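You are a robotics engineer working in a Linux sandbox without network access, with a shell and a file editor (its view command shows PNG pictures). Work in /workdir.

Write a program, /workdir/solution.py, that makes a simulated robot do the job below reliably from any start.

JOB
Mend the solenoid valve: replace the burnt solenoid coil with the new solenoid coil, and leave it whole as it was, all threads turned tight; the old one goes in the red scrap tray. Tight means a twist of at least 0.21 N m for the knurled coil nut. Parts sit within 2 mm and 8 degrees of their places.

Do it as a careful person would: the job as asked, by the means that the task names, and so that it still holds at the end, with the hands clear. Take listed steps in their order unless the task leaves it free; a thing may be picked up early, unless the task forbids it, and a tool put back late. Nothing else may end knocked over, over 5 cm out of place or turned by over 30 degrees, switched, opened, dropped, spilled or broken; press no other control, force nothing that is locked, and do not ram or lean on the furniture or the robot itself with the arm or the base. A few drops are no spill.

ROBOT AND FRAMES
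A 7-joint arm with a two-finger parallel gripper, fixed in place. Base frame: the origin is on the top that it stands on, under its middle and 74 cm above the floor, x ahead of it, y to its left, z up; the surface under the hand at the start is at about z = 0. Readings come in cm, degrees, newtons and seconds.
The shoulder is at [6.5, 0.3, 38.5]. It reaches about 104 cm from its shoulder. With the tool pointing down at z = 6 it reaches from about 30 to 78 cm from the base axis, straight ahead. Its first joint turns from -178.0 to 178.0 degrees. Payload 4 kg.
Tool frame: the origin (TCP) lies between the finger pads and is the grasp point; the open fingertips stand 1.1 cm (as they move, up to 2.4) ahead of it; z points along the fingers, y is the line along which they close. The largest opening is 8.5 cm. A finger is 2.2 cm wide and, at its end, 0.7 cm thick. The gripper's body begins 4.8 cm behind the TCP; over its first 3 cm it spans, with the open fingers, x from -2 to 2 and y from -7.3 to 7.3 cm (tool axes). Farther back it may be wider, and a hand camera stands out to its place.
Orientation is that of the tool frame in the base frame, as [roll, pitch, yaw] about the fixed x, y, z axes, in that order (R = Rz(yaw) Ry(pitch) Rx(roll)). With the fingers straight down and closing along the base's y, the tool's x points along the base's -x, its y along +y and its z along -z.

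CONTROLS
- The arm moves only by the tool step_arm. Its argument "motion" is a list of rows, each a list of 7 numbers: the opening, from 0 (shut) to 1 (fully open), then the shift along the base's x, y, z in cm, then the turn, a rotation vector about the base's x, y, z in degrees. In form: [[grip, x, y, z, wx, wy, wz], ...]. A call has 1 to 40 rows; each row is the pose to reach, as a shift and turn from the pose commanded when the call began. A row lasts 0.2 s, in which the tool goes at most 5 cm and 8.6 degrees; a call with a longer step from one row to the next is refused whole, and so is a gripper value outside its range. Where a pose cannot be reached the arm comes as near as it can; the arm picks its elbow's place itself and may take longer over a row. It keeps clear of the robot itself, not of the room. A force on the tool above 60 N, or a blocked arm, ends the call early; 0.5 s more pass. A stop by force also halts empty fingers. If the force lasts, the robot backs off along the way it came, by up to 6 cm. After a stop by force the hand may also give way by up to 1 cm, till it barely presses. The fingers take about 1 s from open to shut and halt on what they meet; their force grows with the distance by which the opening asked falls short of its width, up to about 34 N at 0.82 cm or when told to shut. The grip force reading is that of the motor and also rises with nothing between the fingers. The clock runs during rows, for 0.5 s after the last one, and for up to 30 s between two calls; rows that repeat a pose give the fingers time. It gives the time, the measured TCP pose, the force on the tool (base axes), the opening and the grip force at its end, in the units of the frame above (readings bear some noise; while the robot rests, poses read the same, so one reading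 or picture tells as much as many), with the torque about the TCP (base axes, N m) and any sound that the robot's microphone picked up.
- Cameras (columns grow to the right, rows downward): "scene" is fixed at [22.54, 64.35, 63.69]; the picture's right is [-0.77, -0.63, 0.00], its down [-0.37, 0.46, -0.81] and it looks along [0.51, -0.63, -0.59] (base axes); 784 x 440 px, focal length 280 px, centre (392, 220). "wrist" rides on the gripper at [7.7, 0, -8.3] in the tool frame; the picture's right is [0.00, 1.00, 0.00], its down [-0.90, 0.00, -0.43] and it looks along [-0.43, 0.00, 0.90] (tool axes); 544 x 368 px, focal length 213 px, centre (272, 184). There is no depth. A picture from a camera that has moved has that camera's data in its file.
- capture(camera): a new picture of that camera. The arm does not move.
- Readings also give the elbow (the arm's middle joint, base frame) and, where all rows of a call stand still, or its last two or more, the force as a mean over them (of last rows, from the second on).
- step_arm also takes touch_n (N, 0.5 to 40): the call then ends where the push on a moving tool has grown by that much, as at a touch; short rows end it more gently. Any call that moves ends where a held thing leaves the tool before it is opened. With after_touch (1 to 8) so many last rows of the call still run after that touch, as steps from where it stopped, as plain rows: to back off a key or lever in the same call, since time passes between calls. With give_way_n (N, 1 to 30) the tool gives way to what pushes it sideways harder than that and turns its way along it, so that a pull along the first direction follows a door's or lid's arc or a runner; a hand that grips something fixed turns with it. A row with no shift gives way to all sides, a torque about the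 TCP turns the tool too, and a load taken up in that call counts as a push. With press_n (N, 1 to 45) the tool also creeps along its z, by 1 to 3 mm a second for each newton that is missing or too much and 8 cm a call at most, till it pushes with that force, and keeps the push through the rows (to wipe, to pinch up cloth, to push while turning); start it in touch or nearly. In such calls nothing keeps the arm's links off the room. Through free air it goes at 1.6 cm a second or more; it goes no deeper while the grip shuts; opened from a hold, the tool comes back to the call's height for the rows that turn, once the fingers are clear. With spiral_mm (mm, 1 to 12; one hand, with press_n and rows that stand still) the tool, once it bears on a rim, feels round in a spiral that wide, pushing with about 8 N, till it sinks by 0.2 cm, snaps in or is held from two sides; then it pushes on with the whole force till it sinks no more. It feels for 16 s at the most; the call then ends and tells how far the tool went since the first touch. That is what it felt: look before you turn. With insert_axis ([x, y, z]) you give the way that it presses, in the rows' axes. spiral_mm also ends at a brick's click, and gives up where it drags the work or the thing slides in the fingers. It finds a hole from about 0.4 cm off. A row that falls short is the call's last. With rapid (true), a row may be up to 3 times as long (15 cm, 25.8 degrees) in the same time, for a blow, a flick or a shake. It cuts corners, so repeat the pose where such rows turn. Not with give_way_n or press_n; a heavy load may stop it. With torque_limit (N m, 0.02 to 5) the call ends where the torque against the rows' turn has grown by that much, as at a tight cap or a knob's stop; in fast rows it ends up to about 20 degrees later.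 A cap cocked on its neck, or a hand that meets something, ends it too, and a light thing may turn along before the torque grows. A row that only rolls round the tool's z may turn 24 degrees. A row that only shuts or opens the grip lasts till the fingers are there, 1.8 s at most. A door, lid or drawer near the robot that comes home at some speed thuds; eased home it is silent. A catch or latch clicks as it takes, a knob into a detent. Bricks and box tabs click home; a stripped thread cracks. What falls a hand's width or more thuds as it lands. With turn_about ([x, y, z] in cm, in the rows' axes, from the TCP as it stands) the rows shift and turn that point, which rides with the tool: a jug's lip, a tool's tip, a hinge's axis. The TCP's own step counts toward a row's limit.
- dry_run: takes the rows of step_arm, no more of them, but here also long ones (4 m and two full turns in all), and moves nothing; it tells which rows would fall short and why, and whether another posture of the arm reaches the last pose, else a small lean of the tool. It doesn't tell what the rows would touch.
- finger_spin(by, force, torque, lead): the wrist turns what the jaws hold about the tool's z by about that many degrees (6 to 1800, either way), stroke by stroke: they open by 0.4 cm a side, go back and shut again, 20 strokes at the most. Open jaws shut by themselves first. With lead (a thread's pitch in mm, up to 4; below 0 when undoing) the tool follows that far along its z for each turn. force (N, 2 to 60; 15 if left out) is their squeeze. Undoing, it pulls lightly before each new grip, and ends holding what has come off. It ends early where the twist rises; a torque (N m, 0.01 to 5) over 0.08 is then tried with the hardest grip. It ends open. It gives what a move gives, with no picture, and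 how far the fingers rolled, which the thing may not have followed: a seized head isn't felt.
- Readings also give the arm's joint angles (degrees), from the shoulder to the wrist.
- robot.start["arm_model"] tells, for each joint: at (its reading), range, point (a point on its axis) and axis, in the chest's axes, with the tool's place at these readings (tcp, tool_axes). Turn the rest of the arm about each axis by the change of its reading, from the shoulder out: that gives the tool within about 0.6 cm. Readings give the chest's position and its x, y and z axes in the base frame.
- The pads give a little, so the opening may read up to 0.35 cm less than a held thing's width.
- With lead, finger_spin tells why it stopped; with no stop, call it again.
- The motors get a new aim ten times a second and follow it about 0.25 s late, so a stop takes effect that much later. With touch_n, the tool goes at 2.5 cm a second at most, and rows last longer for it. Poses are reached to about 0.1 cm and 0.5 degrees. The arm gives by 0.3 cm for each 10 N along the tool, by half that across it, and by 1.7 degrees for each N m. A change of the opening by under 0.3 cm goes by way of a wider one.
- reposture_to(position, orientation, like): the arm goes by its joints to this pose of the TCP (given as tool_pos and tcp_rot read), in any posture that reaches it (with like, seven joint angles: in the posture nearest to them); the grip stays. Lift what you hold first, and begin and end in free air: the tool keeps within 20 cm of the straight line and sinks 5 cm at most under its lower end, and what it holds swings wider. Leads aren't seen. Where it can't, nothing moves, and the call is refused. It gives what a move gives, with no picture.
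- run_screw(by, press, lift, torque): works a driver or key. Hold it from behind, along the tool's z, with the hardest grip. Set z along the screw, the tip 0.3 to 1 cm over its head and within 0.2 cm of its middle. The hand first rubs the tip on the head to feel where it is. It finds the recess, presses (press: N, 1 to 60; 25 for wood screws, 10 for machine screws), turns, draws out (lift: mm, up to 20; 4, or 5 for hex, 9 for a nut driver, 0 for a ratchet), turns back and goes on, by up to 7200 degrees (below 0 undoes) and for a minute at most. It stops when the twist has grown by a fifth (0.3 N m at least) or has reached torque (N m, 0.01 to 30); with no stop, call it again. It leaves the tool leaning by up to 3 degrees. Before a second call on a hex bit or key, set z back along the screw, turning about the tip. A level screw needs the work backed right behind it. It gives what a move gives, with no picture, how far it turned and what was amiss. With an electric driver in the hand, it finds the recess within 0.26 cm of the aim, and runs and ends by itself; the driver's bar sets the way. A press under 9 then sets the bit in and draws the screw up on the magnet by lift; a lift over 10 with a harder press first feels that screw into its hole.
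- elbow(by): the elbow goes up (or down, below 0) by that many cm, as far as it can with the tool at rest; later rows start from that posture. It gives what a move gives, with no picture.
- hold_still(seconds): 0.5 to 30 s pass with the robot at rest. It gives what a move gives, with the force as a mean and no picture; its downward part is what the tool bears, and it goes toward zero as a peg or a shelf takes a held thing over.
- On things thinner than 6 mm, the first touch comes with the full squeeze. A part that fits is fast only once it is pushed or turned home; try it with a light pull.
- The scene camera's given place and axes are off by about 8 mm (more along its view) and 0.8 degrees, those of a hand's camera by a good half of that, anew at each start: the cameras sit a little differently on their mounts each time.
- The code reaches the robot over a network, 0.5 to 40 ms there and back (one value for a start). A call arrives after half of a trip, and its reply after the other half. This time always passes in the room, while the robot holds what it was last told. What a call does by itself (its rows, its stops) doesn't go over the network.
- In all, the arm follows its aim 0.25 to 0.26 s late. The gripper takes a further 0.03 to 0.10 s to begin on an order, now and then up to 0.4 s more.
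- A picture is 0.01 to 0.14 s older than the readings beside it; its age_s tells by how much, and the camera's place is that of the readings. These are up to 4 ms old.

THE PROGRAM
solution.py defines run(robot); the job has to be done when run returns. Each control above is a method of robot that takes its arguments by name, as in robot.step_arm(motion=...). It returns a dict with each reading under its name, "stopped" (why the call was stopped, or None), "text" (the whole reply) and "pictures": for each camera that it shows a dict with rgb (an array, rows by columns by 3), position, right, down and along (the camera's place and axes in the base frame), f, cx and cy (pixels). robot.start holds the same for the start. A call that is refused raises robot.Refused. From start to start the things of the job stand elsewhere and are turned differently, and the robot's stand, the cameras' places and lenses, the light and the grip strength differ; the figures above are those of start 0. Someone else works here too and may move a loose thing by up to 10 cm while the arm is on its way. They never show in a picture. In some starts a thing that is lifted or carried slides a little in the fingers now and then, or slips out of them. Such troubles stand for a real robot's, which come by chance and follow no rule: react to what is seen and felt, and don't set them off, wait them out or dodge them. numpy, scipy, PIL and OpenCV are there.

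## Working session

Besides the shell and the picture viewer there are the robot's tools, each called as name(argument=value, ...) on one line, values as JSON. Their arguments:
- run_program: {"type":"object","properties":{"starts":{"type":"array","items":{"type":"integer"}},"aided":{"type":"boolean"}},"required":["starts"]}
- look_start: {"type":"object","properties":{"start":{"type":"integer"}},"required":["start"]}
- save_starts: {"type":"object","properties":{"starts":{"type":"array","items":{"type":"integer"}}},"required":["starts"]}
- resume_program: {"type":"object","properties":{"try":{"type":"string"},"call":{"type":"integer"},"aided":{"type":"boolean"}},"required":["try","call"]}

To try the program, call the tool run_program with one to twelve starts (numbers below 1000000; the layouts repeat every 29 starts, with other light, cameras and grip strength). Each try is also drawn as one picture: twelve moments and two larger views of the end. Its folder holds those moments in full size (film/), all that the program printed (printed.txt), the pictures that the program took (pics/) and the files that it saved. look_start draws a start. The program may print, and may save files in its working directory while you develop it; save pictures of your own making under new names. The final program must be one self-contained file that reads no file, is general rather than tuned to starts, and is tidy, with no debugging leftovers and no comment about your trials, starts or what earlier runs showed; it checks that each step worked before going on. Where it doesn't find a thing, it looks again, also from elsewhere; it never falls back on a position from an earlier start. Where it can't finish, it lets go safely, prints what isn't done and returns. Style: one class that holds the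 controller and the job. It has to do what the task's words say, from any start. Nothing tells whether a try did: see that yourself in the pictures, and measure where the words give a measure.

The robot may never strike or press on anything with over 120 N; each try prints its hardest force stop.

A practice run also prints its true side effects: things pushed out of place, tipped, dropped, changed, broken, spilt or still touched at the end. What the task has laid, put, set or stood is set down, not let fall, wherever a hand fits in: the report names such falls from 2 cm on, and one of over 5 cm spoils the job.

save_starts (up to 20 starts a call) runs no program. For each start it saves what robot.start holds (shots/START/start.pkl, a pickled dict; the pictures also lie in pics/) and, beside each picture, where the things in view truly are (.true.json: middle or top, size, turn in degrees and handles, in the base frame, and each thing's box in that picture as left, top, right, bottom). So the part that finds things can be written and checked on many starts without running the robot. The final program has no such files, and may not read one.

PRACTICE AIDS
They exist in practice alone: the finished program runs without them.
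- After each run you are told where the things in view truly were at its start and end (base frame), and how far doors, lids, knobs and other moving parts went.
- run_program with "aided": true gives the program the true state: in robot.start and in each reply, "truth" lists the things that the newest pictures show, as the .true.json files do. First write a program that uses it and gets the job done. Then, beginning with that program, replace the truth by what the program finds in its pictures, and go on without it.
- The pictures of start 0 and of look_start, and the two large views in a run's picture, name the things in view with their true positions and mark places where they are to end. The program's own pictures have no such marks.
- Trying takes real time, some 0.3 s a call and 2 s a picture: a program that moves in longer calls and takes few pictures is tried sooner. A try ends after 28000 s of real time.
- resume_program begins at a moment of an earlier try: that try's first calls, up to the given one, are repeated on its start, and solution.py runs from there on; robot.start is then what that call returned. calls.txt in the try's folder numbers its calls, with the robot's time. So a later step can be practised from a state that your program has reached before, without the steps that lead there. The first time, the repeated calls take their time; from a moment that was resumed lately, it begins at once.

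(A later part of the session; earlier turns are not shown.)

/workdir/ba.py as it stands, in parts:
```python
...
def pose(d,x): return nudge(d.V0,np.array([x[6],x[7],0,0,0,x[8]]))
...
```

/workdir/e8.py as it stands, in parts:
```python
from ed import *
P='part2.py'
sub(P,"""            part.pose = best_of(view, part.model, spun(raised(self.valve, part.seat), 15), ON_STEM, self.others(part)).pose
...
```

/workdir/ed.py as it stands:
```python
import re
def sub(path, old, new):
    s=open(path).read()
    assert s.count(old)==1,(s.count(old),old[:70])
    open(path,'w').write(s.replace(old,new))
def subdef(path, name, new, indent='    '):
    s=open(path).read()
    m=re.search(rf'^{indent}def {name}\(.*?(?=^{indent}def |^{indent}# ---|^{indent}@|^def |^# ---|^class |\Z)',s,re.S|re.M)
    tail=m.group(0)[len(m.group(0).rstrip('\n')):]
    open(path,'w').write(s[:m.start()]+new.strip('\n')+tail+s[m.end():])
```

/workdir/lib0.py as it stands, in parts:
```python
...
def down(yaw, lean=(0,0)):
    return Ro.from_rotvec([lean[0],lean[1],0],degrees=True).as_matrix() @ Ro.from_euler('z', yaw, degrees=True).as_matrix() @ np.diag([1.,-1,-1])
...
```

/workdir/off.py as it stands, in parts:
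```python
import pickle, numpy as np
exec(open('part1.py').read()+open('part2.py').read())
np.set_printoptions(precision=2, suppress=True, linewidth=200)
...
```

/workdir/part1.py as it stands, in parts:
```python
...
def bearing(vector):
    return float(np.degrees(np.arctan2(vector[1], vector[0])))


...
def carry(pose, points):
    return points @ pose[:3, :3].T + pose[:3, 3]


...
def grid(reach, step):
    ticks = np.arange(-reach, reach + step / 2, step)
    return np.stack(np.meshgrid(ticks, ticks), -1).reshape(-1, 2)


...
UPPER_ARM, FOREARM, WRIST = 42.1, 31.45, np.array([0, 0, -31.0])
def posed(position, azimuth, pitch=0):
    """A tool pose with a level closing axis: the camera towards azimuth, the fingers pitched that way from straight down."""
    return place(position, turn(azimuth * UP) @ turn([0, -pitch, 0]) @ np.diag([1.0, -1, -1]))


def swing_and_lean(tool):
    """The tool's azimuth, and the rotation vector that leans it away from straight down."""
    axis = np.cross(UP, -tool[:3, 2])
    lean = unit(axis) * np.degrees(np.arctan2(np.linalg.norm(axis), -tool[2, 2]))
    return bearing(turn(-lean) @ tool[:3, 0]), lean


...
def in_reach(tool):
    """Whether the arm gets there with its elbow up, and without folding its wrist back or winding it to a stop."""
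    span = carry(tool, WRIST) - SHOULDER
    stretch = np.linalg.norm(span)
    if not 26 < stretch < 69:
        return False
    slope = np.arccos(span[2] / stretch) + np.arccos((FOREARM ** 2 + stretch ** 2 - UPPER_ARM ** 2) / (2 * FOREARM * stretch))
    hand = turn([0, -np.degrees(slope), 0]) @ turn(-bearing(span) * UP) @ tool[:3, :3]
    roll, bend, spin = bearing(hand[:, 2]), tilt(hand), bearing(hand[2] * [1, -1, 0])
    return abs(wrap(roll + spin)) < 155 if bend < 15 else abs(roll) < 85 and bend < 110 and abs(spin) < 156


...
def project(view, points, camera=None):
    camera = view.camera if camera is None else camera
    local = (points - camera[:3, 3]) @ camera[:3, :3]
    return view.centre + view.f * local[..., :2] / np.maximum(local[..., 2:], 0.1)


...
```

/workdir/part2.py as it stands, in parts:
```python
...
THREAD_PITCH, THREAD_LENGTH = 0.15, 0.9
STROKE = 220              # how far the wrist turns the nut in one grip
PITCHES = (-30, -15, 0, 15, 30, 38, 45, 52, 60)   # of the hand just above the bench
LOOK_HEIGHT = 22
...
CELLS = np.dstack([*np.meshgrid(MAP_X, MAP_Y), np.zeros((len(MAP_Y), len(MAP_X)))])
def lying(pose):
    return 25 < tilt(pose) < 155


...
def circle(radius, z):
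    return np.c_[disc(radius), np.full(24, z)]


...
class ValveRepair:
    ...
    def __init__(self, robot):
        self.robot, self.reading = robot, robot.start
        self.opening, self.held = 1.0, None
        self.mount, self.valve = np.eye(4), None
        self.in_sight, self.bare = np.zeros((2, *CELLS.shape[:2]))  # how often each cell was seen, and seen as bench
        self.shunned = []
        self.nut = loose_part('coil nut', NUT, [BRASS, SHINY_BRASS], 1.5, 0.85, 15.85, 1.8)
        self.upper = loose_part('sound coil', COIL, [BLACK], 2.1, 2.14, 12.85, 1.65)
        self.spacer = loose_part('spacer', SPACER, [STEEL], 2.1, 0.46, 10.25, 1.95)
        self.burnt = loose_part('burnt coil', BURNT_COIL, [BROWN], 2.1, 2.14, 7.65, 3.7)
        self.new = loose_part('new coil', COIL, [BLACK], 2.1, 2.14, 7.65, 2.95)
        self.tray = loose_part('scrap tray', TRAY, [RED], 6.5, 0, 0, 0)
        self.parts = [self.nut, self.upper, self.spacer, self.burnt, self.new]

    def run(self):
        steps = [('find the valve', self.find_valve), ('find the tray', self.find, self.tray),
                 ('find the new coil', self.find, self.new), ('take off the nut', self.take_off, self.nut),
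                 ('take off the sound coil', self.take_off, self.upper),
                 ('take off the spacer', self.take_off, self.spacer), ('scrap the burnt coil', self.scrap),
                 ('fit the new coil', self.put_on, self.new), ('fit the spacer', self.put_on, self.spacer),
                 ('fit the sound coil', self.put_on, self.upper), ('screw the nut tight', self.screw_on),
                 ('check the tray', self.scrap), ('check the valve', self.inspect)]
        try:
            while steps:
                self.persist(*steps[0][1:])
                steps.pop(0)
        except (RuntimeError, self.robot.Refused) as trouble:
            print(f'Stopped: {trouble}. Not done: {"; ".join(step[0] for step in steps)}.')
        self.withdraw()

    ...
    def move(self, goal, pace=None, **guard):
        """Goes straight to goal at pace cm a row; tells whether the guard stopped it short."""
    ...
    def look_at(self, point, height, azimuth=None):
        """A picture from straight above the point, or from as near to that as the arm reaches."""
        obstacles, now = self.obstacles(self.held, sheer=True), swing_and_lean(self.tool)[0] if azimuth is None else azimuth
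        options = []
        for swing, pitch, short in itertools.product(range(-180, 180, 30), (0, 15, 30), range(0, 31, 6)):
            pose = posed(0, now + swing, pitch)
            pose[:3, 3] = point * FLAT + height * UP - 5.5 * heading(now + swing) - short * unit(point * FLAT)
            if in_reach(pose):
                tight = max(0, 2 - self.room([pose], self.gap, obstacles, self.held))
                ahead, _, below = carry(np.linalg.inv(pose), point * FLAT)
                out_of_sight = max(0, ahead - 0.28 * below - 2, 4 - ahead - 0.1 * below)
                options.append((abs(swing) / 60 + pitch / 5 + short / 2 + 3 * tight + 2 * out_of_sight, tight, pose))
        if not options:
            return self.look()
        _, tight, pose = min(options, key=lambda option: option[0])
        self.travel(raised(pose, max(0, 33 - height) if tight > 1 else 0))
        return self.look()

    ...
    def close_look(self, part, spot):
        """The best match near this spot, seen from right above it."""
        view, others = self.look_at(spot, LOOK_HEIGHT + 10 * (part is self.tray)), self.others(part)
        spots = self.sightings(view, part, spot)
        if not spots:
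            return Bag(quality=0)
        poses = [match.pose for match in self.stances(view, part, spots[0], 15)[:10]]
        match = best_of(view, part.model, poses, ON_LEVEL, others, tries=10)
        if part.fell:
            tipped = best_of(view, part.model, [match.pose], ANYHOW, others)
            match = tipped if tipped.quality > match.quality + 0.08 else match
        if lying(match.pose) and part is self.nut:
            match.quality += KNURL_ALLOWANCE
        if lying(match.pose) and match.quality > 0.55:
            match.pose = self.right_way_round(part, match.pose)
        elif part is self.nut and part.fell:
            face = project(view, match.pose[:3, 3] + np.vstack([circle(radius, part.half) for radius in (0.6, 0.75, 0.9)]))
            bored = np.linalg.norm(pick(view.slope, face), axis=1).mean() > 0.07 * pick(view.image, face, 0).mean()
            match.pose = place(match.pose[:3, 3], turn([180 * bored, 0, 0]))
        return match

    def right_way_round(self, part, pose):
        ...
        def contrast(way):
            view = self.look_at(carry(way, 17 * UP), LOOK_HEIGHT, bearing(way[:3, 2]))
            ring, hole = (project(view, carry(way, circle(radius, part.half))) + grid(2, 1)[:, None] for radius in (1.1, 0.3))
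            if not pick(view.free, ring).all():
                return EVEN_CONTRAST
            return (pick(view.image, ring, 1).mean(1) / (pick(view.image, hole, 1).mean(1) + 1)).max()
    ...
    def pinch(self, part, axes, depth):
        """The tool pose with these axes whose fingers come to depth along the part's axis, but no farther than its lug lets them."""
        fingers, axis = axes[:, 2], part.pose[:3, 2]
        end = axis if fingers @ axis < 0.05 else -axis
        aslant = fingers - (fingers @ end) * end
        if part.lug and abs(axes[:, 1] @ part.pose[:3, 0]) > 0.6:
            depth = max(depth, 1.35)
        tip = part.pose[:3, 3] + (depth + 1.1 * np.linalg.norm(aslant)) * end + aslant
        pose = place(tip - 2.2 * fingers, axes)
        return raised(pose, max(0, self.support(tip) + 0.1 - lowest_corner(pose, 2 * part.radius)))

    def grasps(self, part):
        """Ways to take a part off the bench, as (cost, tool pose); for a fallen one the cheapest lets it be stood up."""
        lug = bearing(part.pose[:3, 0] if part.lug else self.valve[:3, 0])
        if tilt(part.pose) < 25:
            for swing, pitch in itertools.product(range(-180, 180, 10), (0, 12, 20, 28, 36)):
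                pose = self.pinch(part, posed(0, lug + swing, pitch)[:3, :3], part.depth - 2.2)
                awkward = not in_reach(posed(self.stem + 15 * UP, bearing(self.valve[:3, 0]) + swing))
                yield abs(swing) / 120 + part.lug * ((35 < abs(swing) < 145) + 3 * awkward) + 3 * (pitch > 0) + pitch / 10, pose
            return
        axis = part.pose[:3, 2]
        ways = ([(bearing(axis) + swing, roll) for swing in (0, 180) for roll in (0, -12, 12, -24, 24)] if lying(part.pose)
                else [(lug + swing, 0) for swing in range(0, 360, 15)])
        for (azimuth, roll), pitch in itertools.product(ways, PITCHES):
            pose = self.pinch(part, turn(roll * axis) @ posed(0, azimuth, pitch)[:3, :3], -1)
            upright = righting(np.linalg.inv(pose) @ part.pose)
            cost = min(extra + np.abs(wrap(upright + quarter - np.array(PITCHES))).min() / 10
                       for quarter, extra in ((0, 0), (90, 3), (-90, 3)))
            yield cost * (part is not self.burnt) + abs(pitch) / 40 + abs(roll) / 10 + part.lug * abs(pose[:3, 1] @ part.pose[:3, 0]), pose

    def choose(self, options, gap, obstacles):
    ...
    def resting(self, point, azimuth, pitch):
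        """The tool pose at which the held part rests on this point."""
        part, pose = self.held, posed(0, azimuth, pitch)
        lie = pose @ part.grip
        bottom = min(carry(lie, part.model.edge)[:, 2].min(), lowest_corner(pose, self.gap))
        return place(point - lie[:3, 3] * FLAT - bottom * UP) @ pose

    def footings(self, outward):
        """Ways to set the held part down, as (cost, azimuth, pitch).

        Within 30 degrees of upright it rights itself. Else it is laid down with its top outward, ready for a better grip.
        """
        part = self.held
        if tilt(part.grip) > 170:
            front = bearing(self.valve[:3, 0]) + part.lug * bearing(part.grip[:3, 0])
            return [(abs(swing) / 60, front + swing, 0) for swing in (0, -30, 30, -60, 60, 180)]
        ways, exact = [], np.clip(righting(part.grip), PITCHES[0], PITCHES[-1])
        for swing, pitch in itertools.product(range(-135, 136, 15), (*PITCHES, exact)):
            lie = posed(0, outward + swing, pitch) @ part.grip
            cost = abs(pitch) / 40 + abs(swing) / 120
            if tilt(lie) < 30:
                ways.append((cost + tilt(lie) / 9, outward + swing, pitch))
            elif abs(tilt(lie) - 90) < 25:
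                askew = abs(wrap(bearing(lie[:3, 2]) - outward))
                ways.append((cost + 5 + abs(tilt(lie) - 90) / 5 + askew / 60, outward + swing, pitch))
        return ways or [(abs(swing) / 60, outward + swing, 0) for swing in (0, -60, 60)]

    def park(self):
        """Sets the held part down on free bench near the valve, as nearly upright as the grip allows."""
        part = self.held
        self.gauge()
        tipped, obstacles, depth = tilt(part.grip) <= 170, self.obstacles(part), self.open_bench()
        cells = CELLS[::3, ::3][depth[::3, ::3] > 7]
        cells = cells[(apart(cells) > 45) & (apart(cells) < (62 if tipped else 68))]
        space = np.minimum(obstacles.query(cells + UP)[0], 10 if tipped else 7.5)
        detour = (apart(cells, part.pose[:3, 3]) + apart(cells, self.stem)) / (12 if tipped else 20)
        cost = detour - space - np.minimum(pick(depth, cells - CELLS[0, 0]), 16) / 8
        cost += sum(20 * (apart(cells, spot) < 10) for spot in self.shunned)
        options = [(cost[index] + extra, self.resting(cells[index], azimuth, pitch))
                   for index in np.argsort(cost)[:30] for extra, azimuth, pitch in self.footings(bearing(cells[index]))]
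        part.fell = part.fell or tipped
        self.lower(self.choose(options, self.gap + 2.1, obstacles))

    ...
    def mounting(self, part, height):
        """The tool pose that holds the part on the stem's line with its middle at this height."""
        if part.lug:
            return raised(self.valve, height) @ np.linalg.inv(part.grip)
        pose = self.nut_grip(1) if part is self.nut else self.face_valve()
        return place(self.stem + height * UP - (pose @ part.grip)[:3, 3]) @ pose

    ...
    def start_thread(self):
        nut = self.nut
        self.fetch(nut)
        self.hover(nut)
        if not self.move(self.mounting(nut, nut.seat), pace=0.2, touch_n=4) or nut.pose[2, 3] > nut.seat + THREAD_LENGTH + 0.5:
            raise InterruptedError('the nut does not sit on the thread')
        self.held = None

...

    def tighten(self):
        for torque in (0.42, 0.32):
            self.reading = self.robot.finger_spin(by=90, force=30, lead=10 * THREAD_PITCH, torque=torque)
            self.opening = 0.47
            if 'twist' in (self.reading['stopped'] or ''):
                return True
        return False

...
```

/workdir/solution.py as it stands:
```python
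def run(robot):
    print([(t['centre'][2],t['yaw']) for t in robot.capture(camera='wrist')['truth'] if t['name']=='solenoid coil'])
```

```bash
cd /workdir && cat > e9.py <<'E'
from ed import *
A='part1.py'; P='part2.py'
sub(A,'''    """A tool pose with a level closing axis: the camera towards azimuth, the fingers pitched that way from straight down."""''',
'''    """A tool pose with a level closing axis: the camera towards azimuth, the fingers pitched that way from plumb."""''')
sub(A,'''    slope = np.arccos(span[2] / stretch) + np.arccos((FOREARM ** 2 + stretch ** 2 - UPPER_ARM ** 2) / (2 * FOREARM * stretch))
''','''    corner = np.arccos((FOREARM ** 2 + stretch ** 2 - UPPER_ARM ** 2) / (2 * FOREARM * stretch))
    slope = np.arccos(span[2] / stretch) + corner
''')
sub(P,'''        obstacles, now = self.obstacles(self.held, sheer=True), swing_and_lean(self.tool)[0] if azimuth is None else azimuth
        options = []
''','''        now = swing_and_lean(self.tool)[0] if azimuth is None else azimuth
        obstacles, options = self.obstacles(self.held, sheer=True), []
''')
sub(P,'''            face = project(view, match.pose[:3, 3] + np.vstack([circle(radius, part.half) for radius in (0.6, 0.75, 0.9)]))
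''','''            face = project(view, match.pose[:3, 3] + np.vstack([circle(r, part.half) for r in (0.6, 0.75, 0.9)]))
''')
sub(P,'''            ring, hole = (project(view, carry(way, circle(radius, part.half))) + grid(2, 1)[:, None] for radius in (1.1, 0.3))
''','''            ring, hole = (project(view, carry(way, circle(r, part.half))) + grid(2, 1)[:, None] for r in (1.1, 0.3))
''')
sub(P,'''        """The tool pose with these axes whose fingers come to depth along the part's axis, but no farther than its lug lets them."""''',
'''        """The tool pose with these axes whose fingertips come to depth on the part's axis, as far as its lug allows."""''')
sub(P,'''        """Ways to take a part off the bench, as (cost, tool pose); for a fallen one the cheapest lets it be stood up."""''',
'''        """Ways to take a part off the bench, as (cost, tool pose); the cheap ones let a fallen part be stood up."""''')
sub(P,'''                yield abs(swing) / 120 + part.lug * ((35 < abs(swing) < 145) + 3 * awkward) + 3 * (pitch > 0) + pitch / 10, pose
''','''                cost = abs(swing) / 120 + 3 * (pitch > 0) + pitch / 10
                yield cost + part.lug * ((35 < abs(swing) < 145) + 3 * awkward), pose
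''')
sub(P,'''        ways = ([(bearing(axis) + swing, roll) for swing in (0, 180) for roll in (0, -12, 12, -24, 24)] if lying(part.pose)
                else [(lug + swing, 0) for swing in range(0, 360, 15)])
''','''        if lying(part.pose):
            ways = [(bearing(axis) + swing, roll) for swing in (0, 180) for roll in (0, -12, 12, -24, 24)]
        else:
            ways = [(lug + swing, 0) for swing in range(0, 360, 15)]
''')
sub(P,'''            yield cost * (part is not self.burnt) + abs(pitch) / 40 + abs(roll) / 10 + part.lug * abs(pose[:3, 1] @ part.pose[:3, 0]), pose
''','''            on_lug = part.lug * abs(pose[:3, 1] @ part.pose[:3, 0])
            yield cost * (part is not self.burnt) + abs(pitch) / 40 + abs(roll) / 10 + on_lug, pose
''')
sub(P,'''        options = [(cost[index] + extra, self.resting(cells[index], azimuth, pitch))
                   for index in np.argsort(cost)[:30] for extra, azimuth, pitch in self.footings(bearing(cells[index]))]
''','''        options = [(cost[index] + extra, self.resting(cells[index], azimuth, pitch)) for index in np.argsort(cost)[:30]
                   for extra, azimuth, pitch in self.footings(bearing(cells[index]))]
''')
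sub(P,'''        if not self.move(self.mounting(nut, nut.seat), pace=0.2, touch_n=4) or nut.pose[2, 3] > nut.seat + THREAD_LENGTH + 0.5:
''','''        touched = self.move(self.mounting(nut, nut.seat), pace=0.2, touch_n=4)
        if not touched or nut.pose[2, 3] > nut.seat + THREAD_LENGTH + 0.5:
''')
sub(P,'''        self.in_sight, self.bare = np.zeros((2, *CELLS.shape[:2]))  # how often each cell was seen, and seen as bench
        self.shunned = []
''','''        self.in_sight, self.bare = np.zeros((2, *CELLS.shape[:2]))  # how often each cell was seen, and seen as bench
        self.shunned = []                                           # places where a part could not be set down
''')
sub(P,'''        for torque in (0.42, 0.32):
''','''        for torque in TORQUES:
''')
sub(P,'''    def tighten(self):
''','''    def tighten(self):
        """Tells whether the twist rose to a torque well over the one that counts as tight."""
''')
sub(P,'''PITCHES = (''','''TORQUES = (0.42, 0.32)    # N m: asked of the last turn, the second where the fingers slip at the first
PITCHES = (''')
sub(P,'''        except (RuntimeError, self.robot.Refused) as trouble:
            print(f'Stopped''','''        except Exception as trouble:
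            print(f'Stopped''')
E
python3 e9.py; awk 'length>120{print FILENAME":"FNR": "length}' part1.py part2.py; cat part1.py part2.py > final.py; python3 -m pyflakes final.py 2>&1 | head; python3 - <<'E'
import ast,re
s=open('/workdir/final.py').read(); t=ast.parse(s)
names=[n.name for n in ast.walk(t) if isinstance(n,ast.FunctionDef)]+[x.id for n in t.body if isinstance(n,ast.Assign) for tg in n.targets for x in ast.walk(tg) if isinstance(x,ast.Name)]
print([n for n in names if len(re.findall(r'\b'+n+r'\b',s))<2])
E
```

```text
part2.py:597: 122
python3.13: No module named pyflakes
['__init__']
```

```bash
cd /workdir && sed -n 597p part2.py && python3 - <<'E'
from ed import *
sub('part2.py','''        Within 30 degrees of upright it rights itself. Else it is laid down with its top outward, ready for a better grip.''','''        Within 30 degrees of upright it rights itself. Else it is laid with its top outward, ready for a better grip.''')
E
awk 'length>120{print FILENAME":"FNR": "length}' part1.py part2.py; cat part1.py part2.py dev.py > solution.py && python3 -c "import solution"
```

```text
        Within 30 degrees of upright it rights itself. Else it is laid down with its top outward, ready for a better grip.
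```

run_program(starts=[69,70,71,72,73,74,75,76,77,78,79,80], aided=true)

```text
start 69: the program ran to its end; ended at 622 s after 318 calls; force stops 0; side effects: none; picture: runs/036_start69/film.png
truly, at the start (base frame, cm): solenoid coil middle [44.4, 23.7, 2.2], turned 145.0 degrees; coil spacer middle [36.8, 31.1, 10.3], turned 45.0 degrees; solenoid coil middle [37.1, 30.8, 12.8], turned 45.0 degrees; knurled coil nut middle [36.8, 31.1, 15.8], turned 45.0 degrees; burnt solenoid coil middle [37.1, 30.8, 7.7], turned 45.0 degrees; red scrap tray top [53.7, 52.3, 0.4], turned 45.0 degrees
truly, at the end (base frame, cm): solenoid coil middle [37.1, 30.8, 7.7], turned 45.0 degrees; coil spacer middle [36.8, 31.1, 10.2], turned 45.0 degrees; solenoid coil middle [37.1, 30.8, 12.8], turned 45.0 degrees; knurled coil nut middle [36.8, 31.1, 15.8], turned 127.0 degrees; burnt solenoid coil middle [53.9, 52.5, 2.6], turned 134.0 degrees; red scrap tray top [53.7, 52.3, 0.4], turned 45.0 degrees; scrap tray middle [53.7, 52.3, 1.5], turned 45.0 degrees; leaflet middle [10.4, 54.0, 13.3], turned 47.0 degrees
real 677 troubles []

start 70: the program ran to its end; ended at 1120 s after 505 calls; force stops 0; side effects: none; picture: runs/036_start70/film.png
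truly, at the start (base frame, cm): solenoid coil middle [42.3, 30.5, 2.2], turned -25.0 degrees; coil spacer middle [34.0, 38.0, 10.3], turned 90.0 degrees; solenoid coil middle [34.5, 38.0, 12.8], turned 90.0 degrees; knurled coil nut middle [34.0, 38.0, 15.8], turned 90.0 degrees; burnt solenoid coil middle [34.5, 38.0, 7.7], turned 90.0 degrees; red scrap tray top [31.0, 65.0, 0.4], turned 90.0 degrees
truly, at the end (base frame, cm): solenoid coil middle [34.5, 38.0, 7.7], turned 90.0 degrees; solenoid coil middle [34.5, 38.0, 12.8], turned 86.0 degrees; knurled coil nut middle [34.0, 38.0, 15.8], turned -15.0 degrees; burnt solenoid coil middle [31.3, 65.3, 2.6], turned 155.0 degrees; red scrap tray top [31.0, 65.0, 0.4], turned 90.0 degrees; leaflet middle [4.8, 44.3, 13.3], turned 100.0 degrees; scrap tray middle [31.0, 65.0, 1.5], turned 90.0 degrees
real 1198 troubles ['nut does not come tight']

start 71: the program ran to its end; ended at 1118 s after 520 calls; force stops 0; side effects: none; picture: runs/036_start71/film.png
truly, at the start (base frame, cm): solenoid coil middle [28.6, 41.2, 2.2], turned 108.0 degrees; coil spacer middle [29.0, 53.0, 10.3], turned 90.0 degrees; solenoid coil middle [29.5, 53.0, 12.8], turned 90.0 degrees; knurled coil nut middle [29.0, 53.0, 15.8], turned 90.0 degrees; burnt solenoid coil middle [29.5, 53.0, 7.7], turned 90.0 degrees; red scrap tray top [26.0, 80.0, 0.4], turned 90.0 degrees; leaflet middle [2.9, 48.7, 13.3], turned 78.0 degrees
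truly, at the end (base frame, cm): solenoid coil middle [29.4, 53.0, 7.7], turned 89.0 degrees; solenoid coil middle [29.5, 53.0, 12.8], turned 89.0 degrees; knurled coil nut middle [29.0, 53.0, 15.8], turned -41.0 degrees; burnt solenoid coil middle [25.8, 79.7, 2.6], turned 163.0 degrees; red scrap tray top [26.0, 80.0, 0.4], turned 90.0 degrees; leaflet middle [2.9, 48.7, 13.3], turned 78.0 degrees; scrap tray middle [26.0, 80.0, 1.5], turned 90.0 degrees
real 1225 troubles ['spacer slipped out of t', 'nut does not come tight', 'coil nut slipped out of']

start 72: the program ran to its end; ended at 671 s after 346 calls; force stops 0; side effects: none; picture: runs/036_start72/film.png
truly, at the start (base frame, cm): solenoid coil middle [34.7, 40.4, 2.2], turned -69.0 degrees; solenoid coil middle [19.5, 53.0, 12.8], turned 90.0 degrees; knurled coil nut middle [19.0, 53.0, 15.8], turned 90.0 degrees; red scrap tray top [16.0, 80.0, 0.4], turned 90.0 degrees
truly, at the end (base frame, cm): solenoid coil middle [19.5, 53.0, 7.7], turned 90.0 degrees; solenoid coil middle [19.4, 53.0, 12.8], turned 90.0 degrees; knurled coil nut middle [19.0, 53.0, 15.8], turned -180.0 degrees; burnt solenoid coil middle [15.8, 80.3, 2.6], turned 169.0 degrees; red scrap tray top [16.0, 80.0, 0.4], turned 90.0 degrees; leaflet middle [-8.7, 45.7, 13.3], turned 84.0 degrees; scrap tray middle [16.0, 80.0, 1.5], turned 90.0 degrees
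real 718 troubles []

start 73: the program ran to its end; ended at 644 s after 330 calls; force stops 0; side effects: none; picture: runs/036_start73/film.png
truly, at the start (base frame, cm): solenoid coil middle [36.8, 34.9, 2.2], turned 21.0 degrees; coil spacer middle [29.0, 53.0, 10.3], turned 90.0 degrees; solenoid coil middle [29.5, 53.0, 12.8], turned 90.0 degrees; knurled coil nut middle [29.0, 53.0, 15.8], turned 90.0 degrees; burnt solenoid coil middle [29.5, 53.0, 7.7], turned 90.0 degrees; red scrap tray top [26.0, 80.0, 0.4], turned 90.0 degrees
truly, at the end (base frame, cm): solenoid coil middle [29.5, 53.0, 7.7], turned 92.0 degrees; solenoid coil middle [29.5, 53.0, 12.8], turned 90.0 degrees; knurled coil nut middle [29.0, 53.0, 15.8], turned 172.0 degrees; burnt solenoid coil middle [26.1, 79.9, 2.6], turned 161.0 degrees; red scrap tray top [26.0, 80.0, 0.4], turned 90.0 degrees; leaflet middle [3.6, 52.1, 13.3], turned 103.0 degrees; scrap tray middle [26.0, 80.0, 1.5], turned 90.0 degrees
real 718 troubles ['spacer slipped out of t', 'coil nut slipped out of']

start 74: the program ran to its end; ended at 678 s after 394 calls; force stops 0; side effects: wm nut on the floor; picture: runs/036_start74/film.png
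truly, at the start (base frame, cm): solenoid coil middle [37.6, 31.7, 2.2], turned 90.0 degrees; coil spacer middle [43.0, 21.0, 10.3], turned 0.0 degrees; solenoid coil middle [43.0, 20.5, 12.8], turned 0.0 degrees; knurled coil nut middle [43.0, 21.0, 15.8], turned 0.0 degrees; burnt solenoid coil middle [43.0, 20.5, 7.7], turned 0.0 degrees; red scrap tray top [70.0, 24.0, 0.4], turned 0.0 degrees; leaflet middle [50.2, 47.8, 13.3], turned -8.0 degrees
truly, at the end (base frame, cm): solenoid coil middle [43.0, 20.5, 7.7], turned 0.0 degrees; coil spacer middle [43.0, 20.9, 10.3], turned 5.0 degrees; solenoid coil middle [43.0, 20.5, 12.9], turned 0.0 degrees; burnt solenoid coil middle [70.3, 24.1, 2.6], turned 109.0 degrees; red scrap tray top [70.0, 24.0, 0.4], turned 0.0 degrees; leaflet middle [51.3, 50.6, 13.3], turned -16.0 degrees; scrap tray middle [70.0, 24.0, 1.5], turned 0.0 degrees
Stopped: the coil nut is not to be found. Not done: screw the nut tight; check the tray; check the valve.
real 728 troubles ['coil nut slipped out of', 'new coil slipped out of', 'coil nut is no longer w', 'coil nut is no longer w', 'coil nut is not to be f']

start 75: the program ran to its end; ended at 715 s after 354 calls; force stops 0; side effects: none; picture: runs/036_start75/film.png
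truly, at the start (base frame, cm): solenoid coil middle [32.8, 34.8, 2.2], turned -104.0 degrees; coil spacer middle [29.0, 53.0, 10.3], turned 90.0 degrees; solenoid coil middle [29.5, 53.0, 12.8], turned 90.0 degrees; knurled coil nut middle [29.0, 53.0, 15.8], turned 90.0 degrees; burnt solenoid coil middle [29.5, 53.0, 7.7], turned 90.0 degrees; red scrap tray top [26.0, 80.0, 0.4], turned 90.0 degrees; leaflet middle [0.0, 52.0, 13.3], turned 92.0 degrees
truly, at the end (base frame, cm): solenoid coil middle [29.5, 53.0, 7.7], turned 90.0 degrees; coil spacer middle [29.0, 53.0, 10.2], turned 80.0 degrees; solenoid coil middle [29.4, 53.0, 12.8], turned 90.0 degrees; knurled coil nut middle [29.0, 53.0, 15.8], turned 173.0 degrees; burnt solenoid coil middle [25.8, 79.5, 2.6], turned 161.0 degrees; red scrap tray top [26.0, 80.0, 0.4], turned 90.0 degrees; leaflet middle [0.0, 52.0, 13.3], turned 92.0 degrees; scrap tray middle [26.0, 80.0, 1.5], turned 90.0 degrees
real 832 troubles ['new coil slipped out of']

start 76: the program ran to its end; ended at 616 s after 316 calls; force stops 0; side effects: none; picture: runs/036_start76/film.png
truly, at the start (base frame, cm): solenoid coil middle [37.1, 26.3, 2.2], turned 142.0 degrees; coil spacer middle [29.0, 43.0, 10.3], turned 90.0 degrees; solenoid coil middle [29.5, 43.0, 12.8], turned 90.0 degrees; knurled coil nut middle [29.0, 43.0, 15.8], turned 90.0 degrees; burnt solenoid coil middle [29.5, 43.0, 7.7], turned 90.0 degrees; red scrap tray top [26.0, 70.0, 0.4], turned 90.0 degrees
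truly, at the end (base frame, cm): solenoid coil middle [29.5, 43.0, 7.7], turned 90.0 degrees; coil spacer middle [29.0, 43.0, 10.2], turned 90.0 degrees; solenoid coil middle [29.5, 43.0, 12.8], turned 90.0 degrees; knurled coil nut middle [29.0, 43.0, 15.8], turned 177.0 degrees; burnt solenoid coil middle [26.2, 70.0, 2.6], turned 160.0 degrees; red scrap tray top [26.0, 70.0, 0.4], turned 90.0 degrees; leaflet middle [-2.8, 44.1, 13.3], turned 90.0 degrees; scrap tray middle [26.0, 70.0, 1.5], turned 90.0 degrees
real 673 troubles []

start 77: the program ran to its end; ended at 682 s after 357 calls; force stops 0; side effects: none; picture: runs/036_start77/film.png
truly, at the start (base frame, cm): solenoid coil middle [30.7, 32.1, 2.2], turned -112.0 degrees; coil spacer middle [29.0, 53.0, 10.3], turned 90.0 degrees; solenoid coil middle [29.5, 53.0, 12.8], turned 90.0 degrees; knurled coil nut middle [29.0, 53.0, 15.8], turned 90.0 degrees; burnt solenoid coil middle [29.5, 53.0, 7.7], turned 90.0 degrees; red scrap tray top [26.0, 80.0, 0.4], turned 90.0 degrees
truly, at the end (base frame, cm): solenoid coil middle [29.4, 53.0, 7.7], turned 90.0 degrees; solenoid coil middle [29.5, 53.0, 12.8], turned 90.0 degrees; knurled coil nut middle [29.0, 53.0, 15.8], turned 170.0 degrees; burnt solenoid coil middle [25.7, 80.5, 2.6], turned 164.0 degrees; red scrap tray top [26.0, 80.0, 0.4], turned 90.0 degrees; scrap tray middle [26.0, 80.0, 1.5], turned 90.0 degrees; leaflet middle [-5.0, 50.7, 13.3], turned 72.0 degrees
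real 738 troubles ['fingers missed the new ', 'spacer slipped out of t']

start 78: the program ran to its end; ended at 690 s after 356 calls; force stops 0; side effects: none; picture: runs/036_start78/film.png
truly, at the start (base frame, cm): solenoid coil middle [21.9, 81.9, 2.2], turned 173.0 degrees; coil spacer middle [26.0, 52.0, 10.3], turned -90.0 degrees; solenoid coil middle [25.5, 52.0, 12.8], turned -90.0 degrees; knurled coil nut middle [26.0, 52.0, 15.8], turned -90.0 degrees; burnt solenoid coil middle [25.5, 52.0, 7.7], turned -90.0 degrees; red scrap tray top [29.0, 25.0, 0.4], turned -90.0 degrees; scrap tray middle [29.0, 25.0, 1.5], turned -90.0 degrees
truly, at the end (base frame, cm): solenoid coil middle [25.6, 52.0, 7.7], turned -88.0 degrees; solenoid coil middle [25.5, 52.0, 12.8], turned -90.0 degrees; knurled coil nut middle [26.0, 52.0, 15.8], turned -5.0 degrees; burnt solenoid coil middle [29.4, 25.4, 2.6], turned 130.0 degrees; red scrap tray top [29.0, 25.0, 0.4], turned -90.0 degrees; leaflet middle [56.2, 62.7, 13.3], turned -99.0 degrees; scrap tray middle [29.0, 25.0, 1.5], turned -90.0 degrees
real 810 troubles ['burnt coil slipped out ', 'sound coil slipped out ']

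start 79: the program ran to its end; ended at 635 s after 332 calls; force stops 0; side effects: none; picture: runs/036_start79/film.png
truly, at the start (base frame, cm): solenoid coil middle [41.0, 36.8, 2.2], turned -20.0 degrees; coil spacer middle [34.0, 48.0, 10.3], turned 90.0 degrees; solenoid coil middle [34.5, 48.0, 12.8], turned 90.0 degrees; knurled coil nut middle [34.0, 48.0, 15.8], turned 90.0 degrees; burnt solenoid coil middle [34.5, 48.0, 7.7], turned 90.0 degrees; red scrap tray top [31.0, 75.0, 0.4], turned 90.0 degrees
truly, at the end (base frame, cm): solenoid coil middle [34.5, 48.0, 7.7], turned 90.0 degrees; coil spacer middle [34.0, 48.0, 10.2], turned 90.0 degrees; solenoid coil middle [34.5, 48.0, 12.8], turned 90.0 degrees; knurled coil nut middle [34.0, 48.0, 15.8], turned -157.0 degrees; burnt solenoid coil middle [30.6, 74.8, 2.6], turned 158.0 degrees; red scrap tray top [31.0, 75.0, 0.4], turned 90.0 degrees; leaflet middle [1.3, 48.6, 13.3], turned 95.0 degrees; scrap tray middle [31.0, 75.0, 1.5], turned 90.0 degrees
real 738 troubles []

start 80: the program ran to its end; ended at 675 s after 346 calls; force stops 0; side effects: none; picture: runs/036_start80/film.png
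truly, at the start (base frame, cm): solenoid coil middle [47.8, 21.9, 2.2], turned -32.0 degrees; coil spacer middle [34.0, 48.0, 10.3], turned 90.0 degrees; solenoid coil middle [34.5, 48.0, 12.8], turned 90.0 degrees; knurled coil nut middle [34.0, 48.0, 15.8], turned 90.0 degrees; burnt solenoid coil middle [34.5, 48.0, 7.7], turned 90.0 degrees; red scrap tray top [31.0, 75.0, 0.4], turned 90.0 degrees
truly, at the end (base frame, cm): solenoid coil middle [34.5, 48.0, 7.7], turned 88.0 degrees; coil spacer middle [34.0, 48.0, 10.2], turned 90.0 degrees; solenoid coil middle [34.4, 48.0, 12.8], turned 90.0 degrees; knurled coil nut middle [34.0, 48.0, 15.8], turned -54.0 degrees; burnt solenoid coil middle [31.1, 75.1, 2.6], turned 152.0 degrees; red scrap tray top [31.0, 75.0, 0.4], turned 90.0 degrees; leaflet middle [0.9, 46.5, 13.3], turned 99.0 degrees; scrap tray middle [31.0, 75.0, 1.5], turned 90.0 degrees
real 784 troubles ['fingers missed the new ']
```

```bash
cd /workdir && for s in 70 71; do awk '/screw_on/{f=1} f' runs/036_start$s/log.txt | grep -e twist -e seen_on -e tighten -e 'move() -> True' -e screw_on -e gauge -e unscrew | sed -e 's/ q\[.*//' -e 's/  */ /g' | cut -c1-130 | head -48; echo; done
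```

```text
 447.0 screw_on() -> !!InterruptedError('the nut does not come tight') 
 461.3 gauge() -> True [47.92 40.07 5.92]y2t0 grip [-0. -0.08 1.88]y-2t180 gap 3.0
 470.9 gauge() -> True [34.66 37.99 17.12]y158t8 grip [-0.79 0.05 2.73]y0t172 gap 3.0
 474.5 move() -> True [33.19 38.21 18.63]y158t180 F[-0.1, 1.0, -0.4] T-0.02 g3.0 39.3
 477.6 twist(-220) -> False [33.21 38.23 18.63]y-62t180 F[-0.7, -0.4, 1.9] T-0.01 g3.0 38.6
 490.6 twist(-220) -> False [34.02 37.91 17.61]y-63t180 F[2.4, -2.9, 0.2] T0.0 g2.97 39.0
 505.1 twist(-220) -> False [34.07 37.97 17.63]y-62t180 F[0.3, -5.5, 5.4] T0.01 g2.98 38.9
 520.9 twist(-220) -> False [34.03 37.95 17.68]y-62t180 F[2.1, -1.6, -0.1] T0.06 g2.88 38.9
 533.9 twist(-220) -> False [33.93 38.03 17.69]y-62t180 F[0.0, -0.1, 2.8] T-0.02 g3.02 38.4
 549.4 twist(-220) -> False [33.97 37.98 17.65]y-62t180 F[1.7, -1.0, -0.9] T-0.03 g2.94 38.9
 562.8 twist(-220) -> False [33.99 37.99 17.64]y-62t180 F[1.2, -1.7, 3.3] T0.02 g2.94 38.5
 575.8 twist(-220) -> False [33.97 38. 17.7 ]y-62t180 F[1.9, -1.8, 2.6] T-0.02 g2.99 38.2
 591.1 twist(-220) -> False [33.94 38.03 17.67]y-62t180 F[0.3, -1.0, 5.4] T0.0 g2.97 38.6
 606.8 twist(-220) -> False [34.04 38.05 17.72]y-62t180 F[0.5, -0.9, 2.6] T-0.01 g2.92 38.9
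 620.0 twist(-220) -> False [34. 37.99 17.68]y-62t180 F[3.0, -2.0, 2.1] T0.02 g3.01 38.9
 635.3 twist(-220) -> False [34.01 38.04 17.63]y-62t180 F[-0.3, -0.8, -1.1] T-0.02 g2.97 39.5
 648.5 twist(-220) -> False [33.99 38.05 17.67]y-62t180 F[0.6, -1.5, 3.0] T0.04 g2.91 38.7
 663.1 twist(-220) -> False [33.97 37.99 17.67]y-62t180 F[1.1, -2.7, 3.5] T-0.01 g2.99 38.9
 677.7 twist(-220) -> False [34.02 38. 17.66]y-62t180 F[0.3, -1.1, 5.0] T0.02 g2.95 39.3
 693.4 twist(-220) -> False [33.97 38.03 17.67]y-62t180 F[2.0, -1.4, 2.1] T0.02 g2.89 39.0
 708.7 twist(-220) -> False [34.04 38.08 17.75]y-62t180 F[-0.6, -1.7, 3.6] T-0.03 g2.97 38.9
 722.9 twist(-220) -> False [33.96 37.95 17.61]y-62t180 F[3.0, 1.2, 1.7] T-0.01 g2.96 38.8
 737.0 twist(-220) -> False [34. 38.03 17.66]y-62t180 F[2.9, -2.0, 2.6] T0.02 g2.94 38.9
 751.2 twist(-220) -> False [33.95 37.99 17.64]y-62t180 F[2.0, -1.3, 2.9] T0.01 g3.01 38.8
 767.1 twist(-220) -> False [34.01 37.91 17.68]y-62t180 F[0.1, -1.1, 4.2] T0.01 g2.95 38.6
 781.3 twist(-220) -> False [34.02 38.04 17.66]y-62t180 F[-0.7, -4.1, 2.9] T0.01 g2.93 38.3
 798.6 screw_on() -> 
 798.6 seen_on_stem(coil nut) -> True [33.95 38.06 15.85]y-2t0
 804.7 unscrew() -> 
 813.4 twist(220) -> False [34.01 38. 18. ]y159t180 F[0.7, -2.1, 6.1] T-0.02 g2.88 39.1
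 818.9 twist(-220) -> False [33.97 37.99 17.66]y-62t180 F[0.2, 0.6, 0.5] T0.01 g4.07 0.0
 825.3 twist(220) -> False [34.09 37.96 17.84]y159t180 F[2.4, -3.3, -0.6] T-0.03 g2.98 39.1
 830.4 twist(-220) -> False [33.93 38.07 17.88]y-62t180 F[0.1, 0.3, -0.4] T0.0 g4.04 0.1
 836.9 twist(220) -> False [34.12 37.94 17.99]y158t180 F[-0.1, -3.9, 1.8] T0.0 g2.96 38.4
 842.4 twist(-220) -> False [34. 38.08 17.96]y-62t180 F[-0.4, 0.5, -0.9] T0.04 g3.97 0.0
 848.9 twist(220) -> False [34.05 37.98 17.96]y159t180 F[3.8, -2.5, -0.9] T-0.02 g2.89 39.3
 854.0 twist(-220) -> False [33.97 38.05 18.02]y-62t180 F[0.0, -1.0, -0.1] T-0.02 g4.01 0.1
 860.4 twist(220) -> False [34. 37.99 18.05]y159t180 F[2.0, -0.7, -0.2] T-0.04 g3.0 38.5
 865.5 twist(-220) -> False [33.9 38.11 18.04]y-61t180 F[-0.4, 0.5, 0.4] T0.01 g3.99 0.0
 874.3 twist(220) -> False [33.92 38.03 18.18]y158t180 F[-1.3, 0.5, 0.8] T-0.03 g2.96 38.6
 879.4 twist(-220) -> False [34.06 37.95 18.2 ]y-62t180 F[0.3, -0.1, 0.0] T0.0 g3.95 0.1
 888.1 twist(220) -> False [34.08 38.01 18.34]y158t180 F[-0.2, -3.3, 0.0] T0.03 g2.94 39.2
 893.2 twist(-220) -> False [33.99 38.07 18.36]y-62t180 F[-0.6, 0.0, -0.7] T0.0 g4.02 0.1
 899.7 twist(220) -> False [34.08 38.01 18.4 ]y159t180 F[0.3, -2.2, 0.2] T-0.01 g2.98 38.7
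 906.7 gauge() -> True [33.97 37.99 18.96]y-140t2 grip [0.01 0.03 1.64]y-62t178 gap 2.98
 909.2 gauge() -> True [33.83 38.03 17.96]y-142t2 grip [ 0.07 -0.02 1.57]y-60t178 gap 2.98
 910.5 move() -> True [34.07 37.95 18.27]y158t180 F[1.3, -0.2, 0.0] T0.01 g2.98 38.8
 912.8 twist(-220) -> False [33.96 38.04 18.16]y-62t180 F[-0.6, 1.5, -3.5] T0.0 g2.98 39.1

 434.8 screw_on() -> !!InterruptedError('the nut does not come tight') 
 448.2 gauge() -> True [44.94 40.07 5.66]y-3t0 grip [-0.12 -0.01 1.91]y3t180 gap 2.97
 458.1 gauge() -> True [29.62 53. 17.21]y169t10 grip [-0.76 0.1 2.56]y2t170 gap 2.97
 461.6 move() -> True [28.35 53.06 18.57]y171t180 F[-0.6, 0.9, -0.5] T0.0 g2.97 44.1
 464.6 twist(-220) -> False [28.31 53.06 18.57]y-49t180 F[0.0, -0.2, 1.3] T-0.01 g2.97 43.5
 477.6 twist(-220) -> False [29.01 53.06 17.73]y-49t180 F[-2.1, 0.8, 2.6] T0.02 g2.96 43.8
 490.6 twist(-220) -> False [29. 52.99 17.71]y-49t180 F[-1.1, -1.8, 4.4] T0.03 g2.92 43.7
 506.2 twist(-220) -> False [29.05 52.97 17.7 ]y-49t180 F[1.0, -1.6, 4.4] T0.07 g2.96 43.8
 520.8 twist(-220) -> False [29.06 53.01 17.7 ]y-49t180 F[-0.2, -0.2, 3.1] T-0.01 g3.0 43.3
 534.2 twist(-220) -> False [28.98 52.98 17.59]y-49t180 F[1.4, 0.2, 1.2] T-0.03 g2.95 44.0
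 548.3 twist(-220) -> False [29.06 53. 17.66]y-48t180 F[0.2, -0.3, -0.1] T-0.01 g2.97 44.2
 561.6 twist(-220) -> False [29.06 53.04 17.67]y-49t180 F[1.4, -1.3, 5.3] T0.04 g3.01 43.8
 576.1 twist(-220) -> False [29.04 53.05 17.68]y-49t180 F[0.0, 0.7, 2.1] T-0.01 g2.93 43.9
 589.1 twist(-220) -> False [29.07 53.04 17.7 ]y-49t180 F[0.8, -1.3, 3.0] T-0.03 g2.95 43.7
 604.4 twist(-220) -> False [28.99 52.98 17.71]y-49t180 F[1.8, -0.9, 3.0] T-0.02 g2.99 43.5
 619.0 twist(-220) -> False [29.03 53.06 17.62]y-49t180 F[-0.3, 0.2, 1.9] T-0.04 g2.9 44.0
 632.0 twist(-220) -> False [28.96 52.96 17.69]y-49t180 F[0.3, -0.7, 2.5] T0.02 g2.97 43.8
 645.1 twist(-220) -> False [29.03 53.07 17.66]y-49t180 F[-0.3, -0.2, 3.1] T-0.02 g3.02 44.1
 660.3 twist(-220) -> False [28.99 53.02 17.73]y-49t180 F[1.4, -2.7, 4.8] T-0.01 g2.89 44.3
 674.9 twist(-220) -> False [28.96 52.98 17.66]y-49t180 F[-0.7, 2.0, 2.9] T-0.06 g2.96 43.5
 689.6 twist(-220) -> False [29.03 53. 17.75]y-49t180 F[-0.7, 0.0, 5.1] T-0.02 g2.97 43.8
 704.2 twist(-220) -> False [28.95 52.96 17.64]y-49t180 F[1.6, 0.1, 2.3] T0.01 g2.9 43.6
 717.4 twist(-220) -> False [28.99 53.12 17.66]y-49t180 F[0.9, -1.0, 2.6] T0.02 g3.03 43.8
 731.6 twist(-220) -> False [29.06 53.02 17.69]y-49t180 F[0.8, -1.3, 2.9] T0.0 g2.94 44.2
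 745.8 twist(-220) -> False [29. 53.01 17.63]y-49t180 F[1.7, -2.2, 2.9] T0.0 g2.86 43.9
 758.9 twist(-220) -> False [28.98 53.01 17.6 ]y-49t180 F[-1.0, -0.2, 3.4] T-0.01 g2.96 43.4
 774.6 screw_on() -> !!InterruptedError('the coil nut slipped out of the fingers') 
 774.6 seen_on_stem(coil nut) -> True [29.02 53.01 15.85]y5t0
 781.1 unscrew() -> 
 787.2 twist(220) -> False [29.05 52.98 17.7 ]y171t180 F[0.2, -0.4, 0.3] T0.01 g3.03 43.8
 792.9 twist(-220) -> False [29.01 52.89 17.72]y-49t180 F[0.4, 0.0, -0.6] T0.0 g4.0 0.1
 800.7 twist(220) -> False [29.11 53.03 17.79]y172t180 F[-0.4, -1.4, 1.5] T0.0 g2.87 43.8
 805.9 twist(-220) -> False [29.06 53.06 17.8 ]y-49t180 F[0.0, 0.4, 0.6] T0.05 g3.99 0.0
 812.4 twist(220) -> False [29.05 52.99 17.86]y171t180 F[-1.4, -0.6, -0.5] T-0.01 g2.93 44.3
 817.6 twist(-220) -> False [29.03 52.97 17.92]y-49t180 F[-0.6, 0.5, 0.1] T-0.02 g4.02 0.1
 824.1 twist(220) -> False [29.09 53.02 17.95]y171t180 F[-0.4, -1.7, -0.6] T0.02 g2.95 44.1
 829.3 twist(-220) -> False [28.97 53.01 18.06]y-49t180 F[-0.3, 0.3, -0.1] T0.01 g4.04 0.2
 836.9 twist(220) -> False [29.02 52.95 18.07]y171t180 F[-0.4, 0.7, -0.3] T0.01 g2.89 44.2
 842.1 twist(-220) -> False [29.01 53. 18.13]y-49t180 F[1.0, 0.3, -0.1] T0.03 g3.98 0.1
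 849.8 twist(220) -> False [29.05 52.95 18.18]y171t180 F[2.8, 1.0, 0.7] T0.02 g2.97 43.6
 855.0 twist(-220) -> False [28.96 52.97 18.2 ]y-49t180 F[-0.1, -0.2, 0.2] T0.01 g4.04 0.0
 861.5 twist(220) -> False [29.02 52.94 18.23]y171t180 F[0.1, -0.2, 0.1] T0.01 g3.0 43.9
 866.7 twist(-220) -> False [29.07 52.97 18.25]y-49t180 F[-0.4, -1.0, -0.4] T0.03 g3.95 0.0
 873.6 twist(220) -> False [29.05 53.02 18.35]y172t180 F[0.8, -1.6, 0.3] T0.02 g2.88 44.0
 880.7 gauge() -> True [29.04 53.05 16.46]y-131t0 grip [0.01 0.07 2.3 ]y-58t179 gap 2.88
 886.0 screw_on() -> 
 886.0 seen_on_stem(coil nut) -> True [29.02 53.01 16.53]y-5t0
 893.6 unscrew() -> 
```

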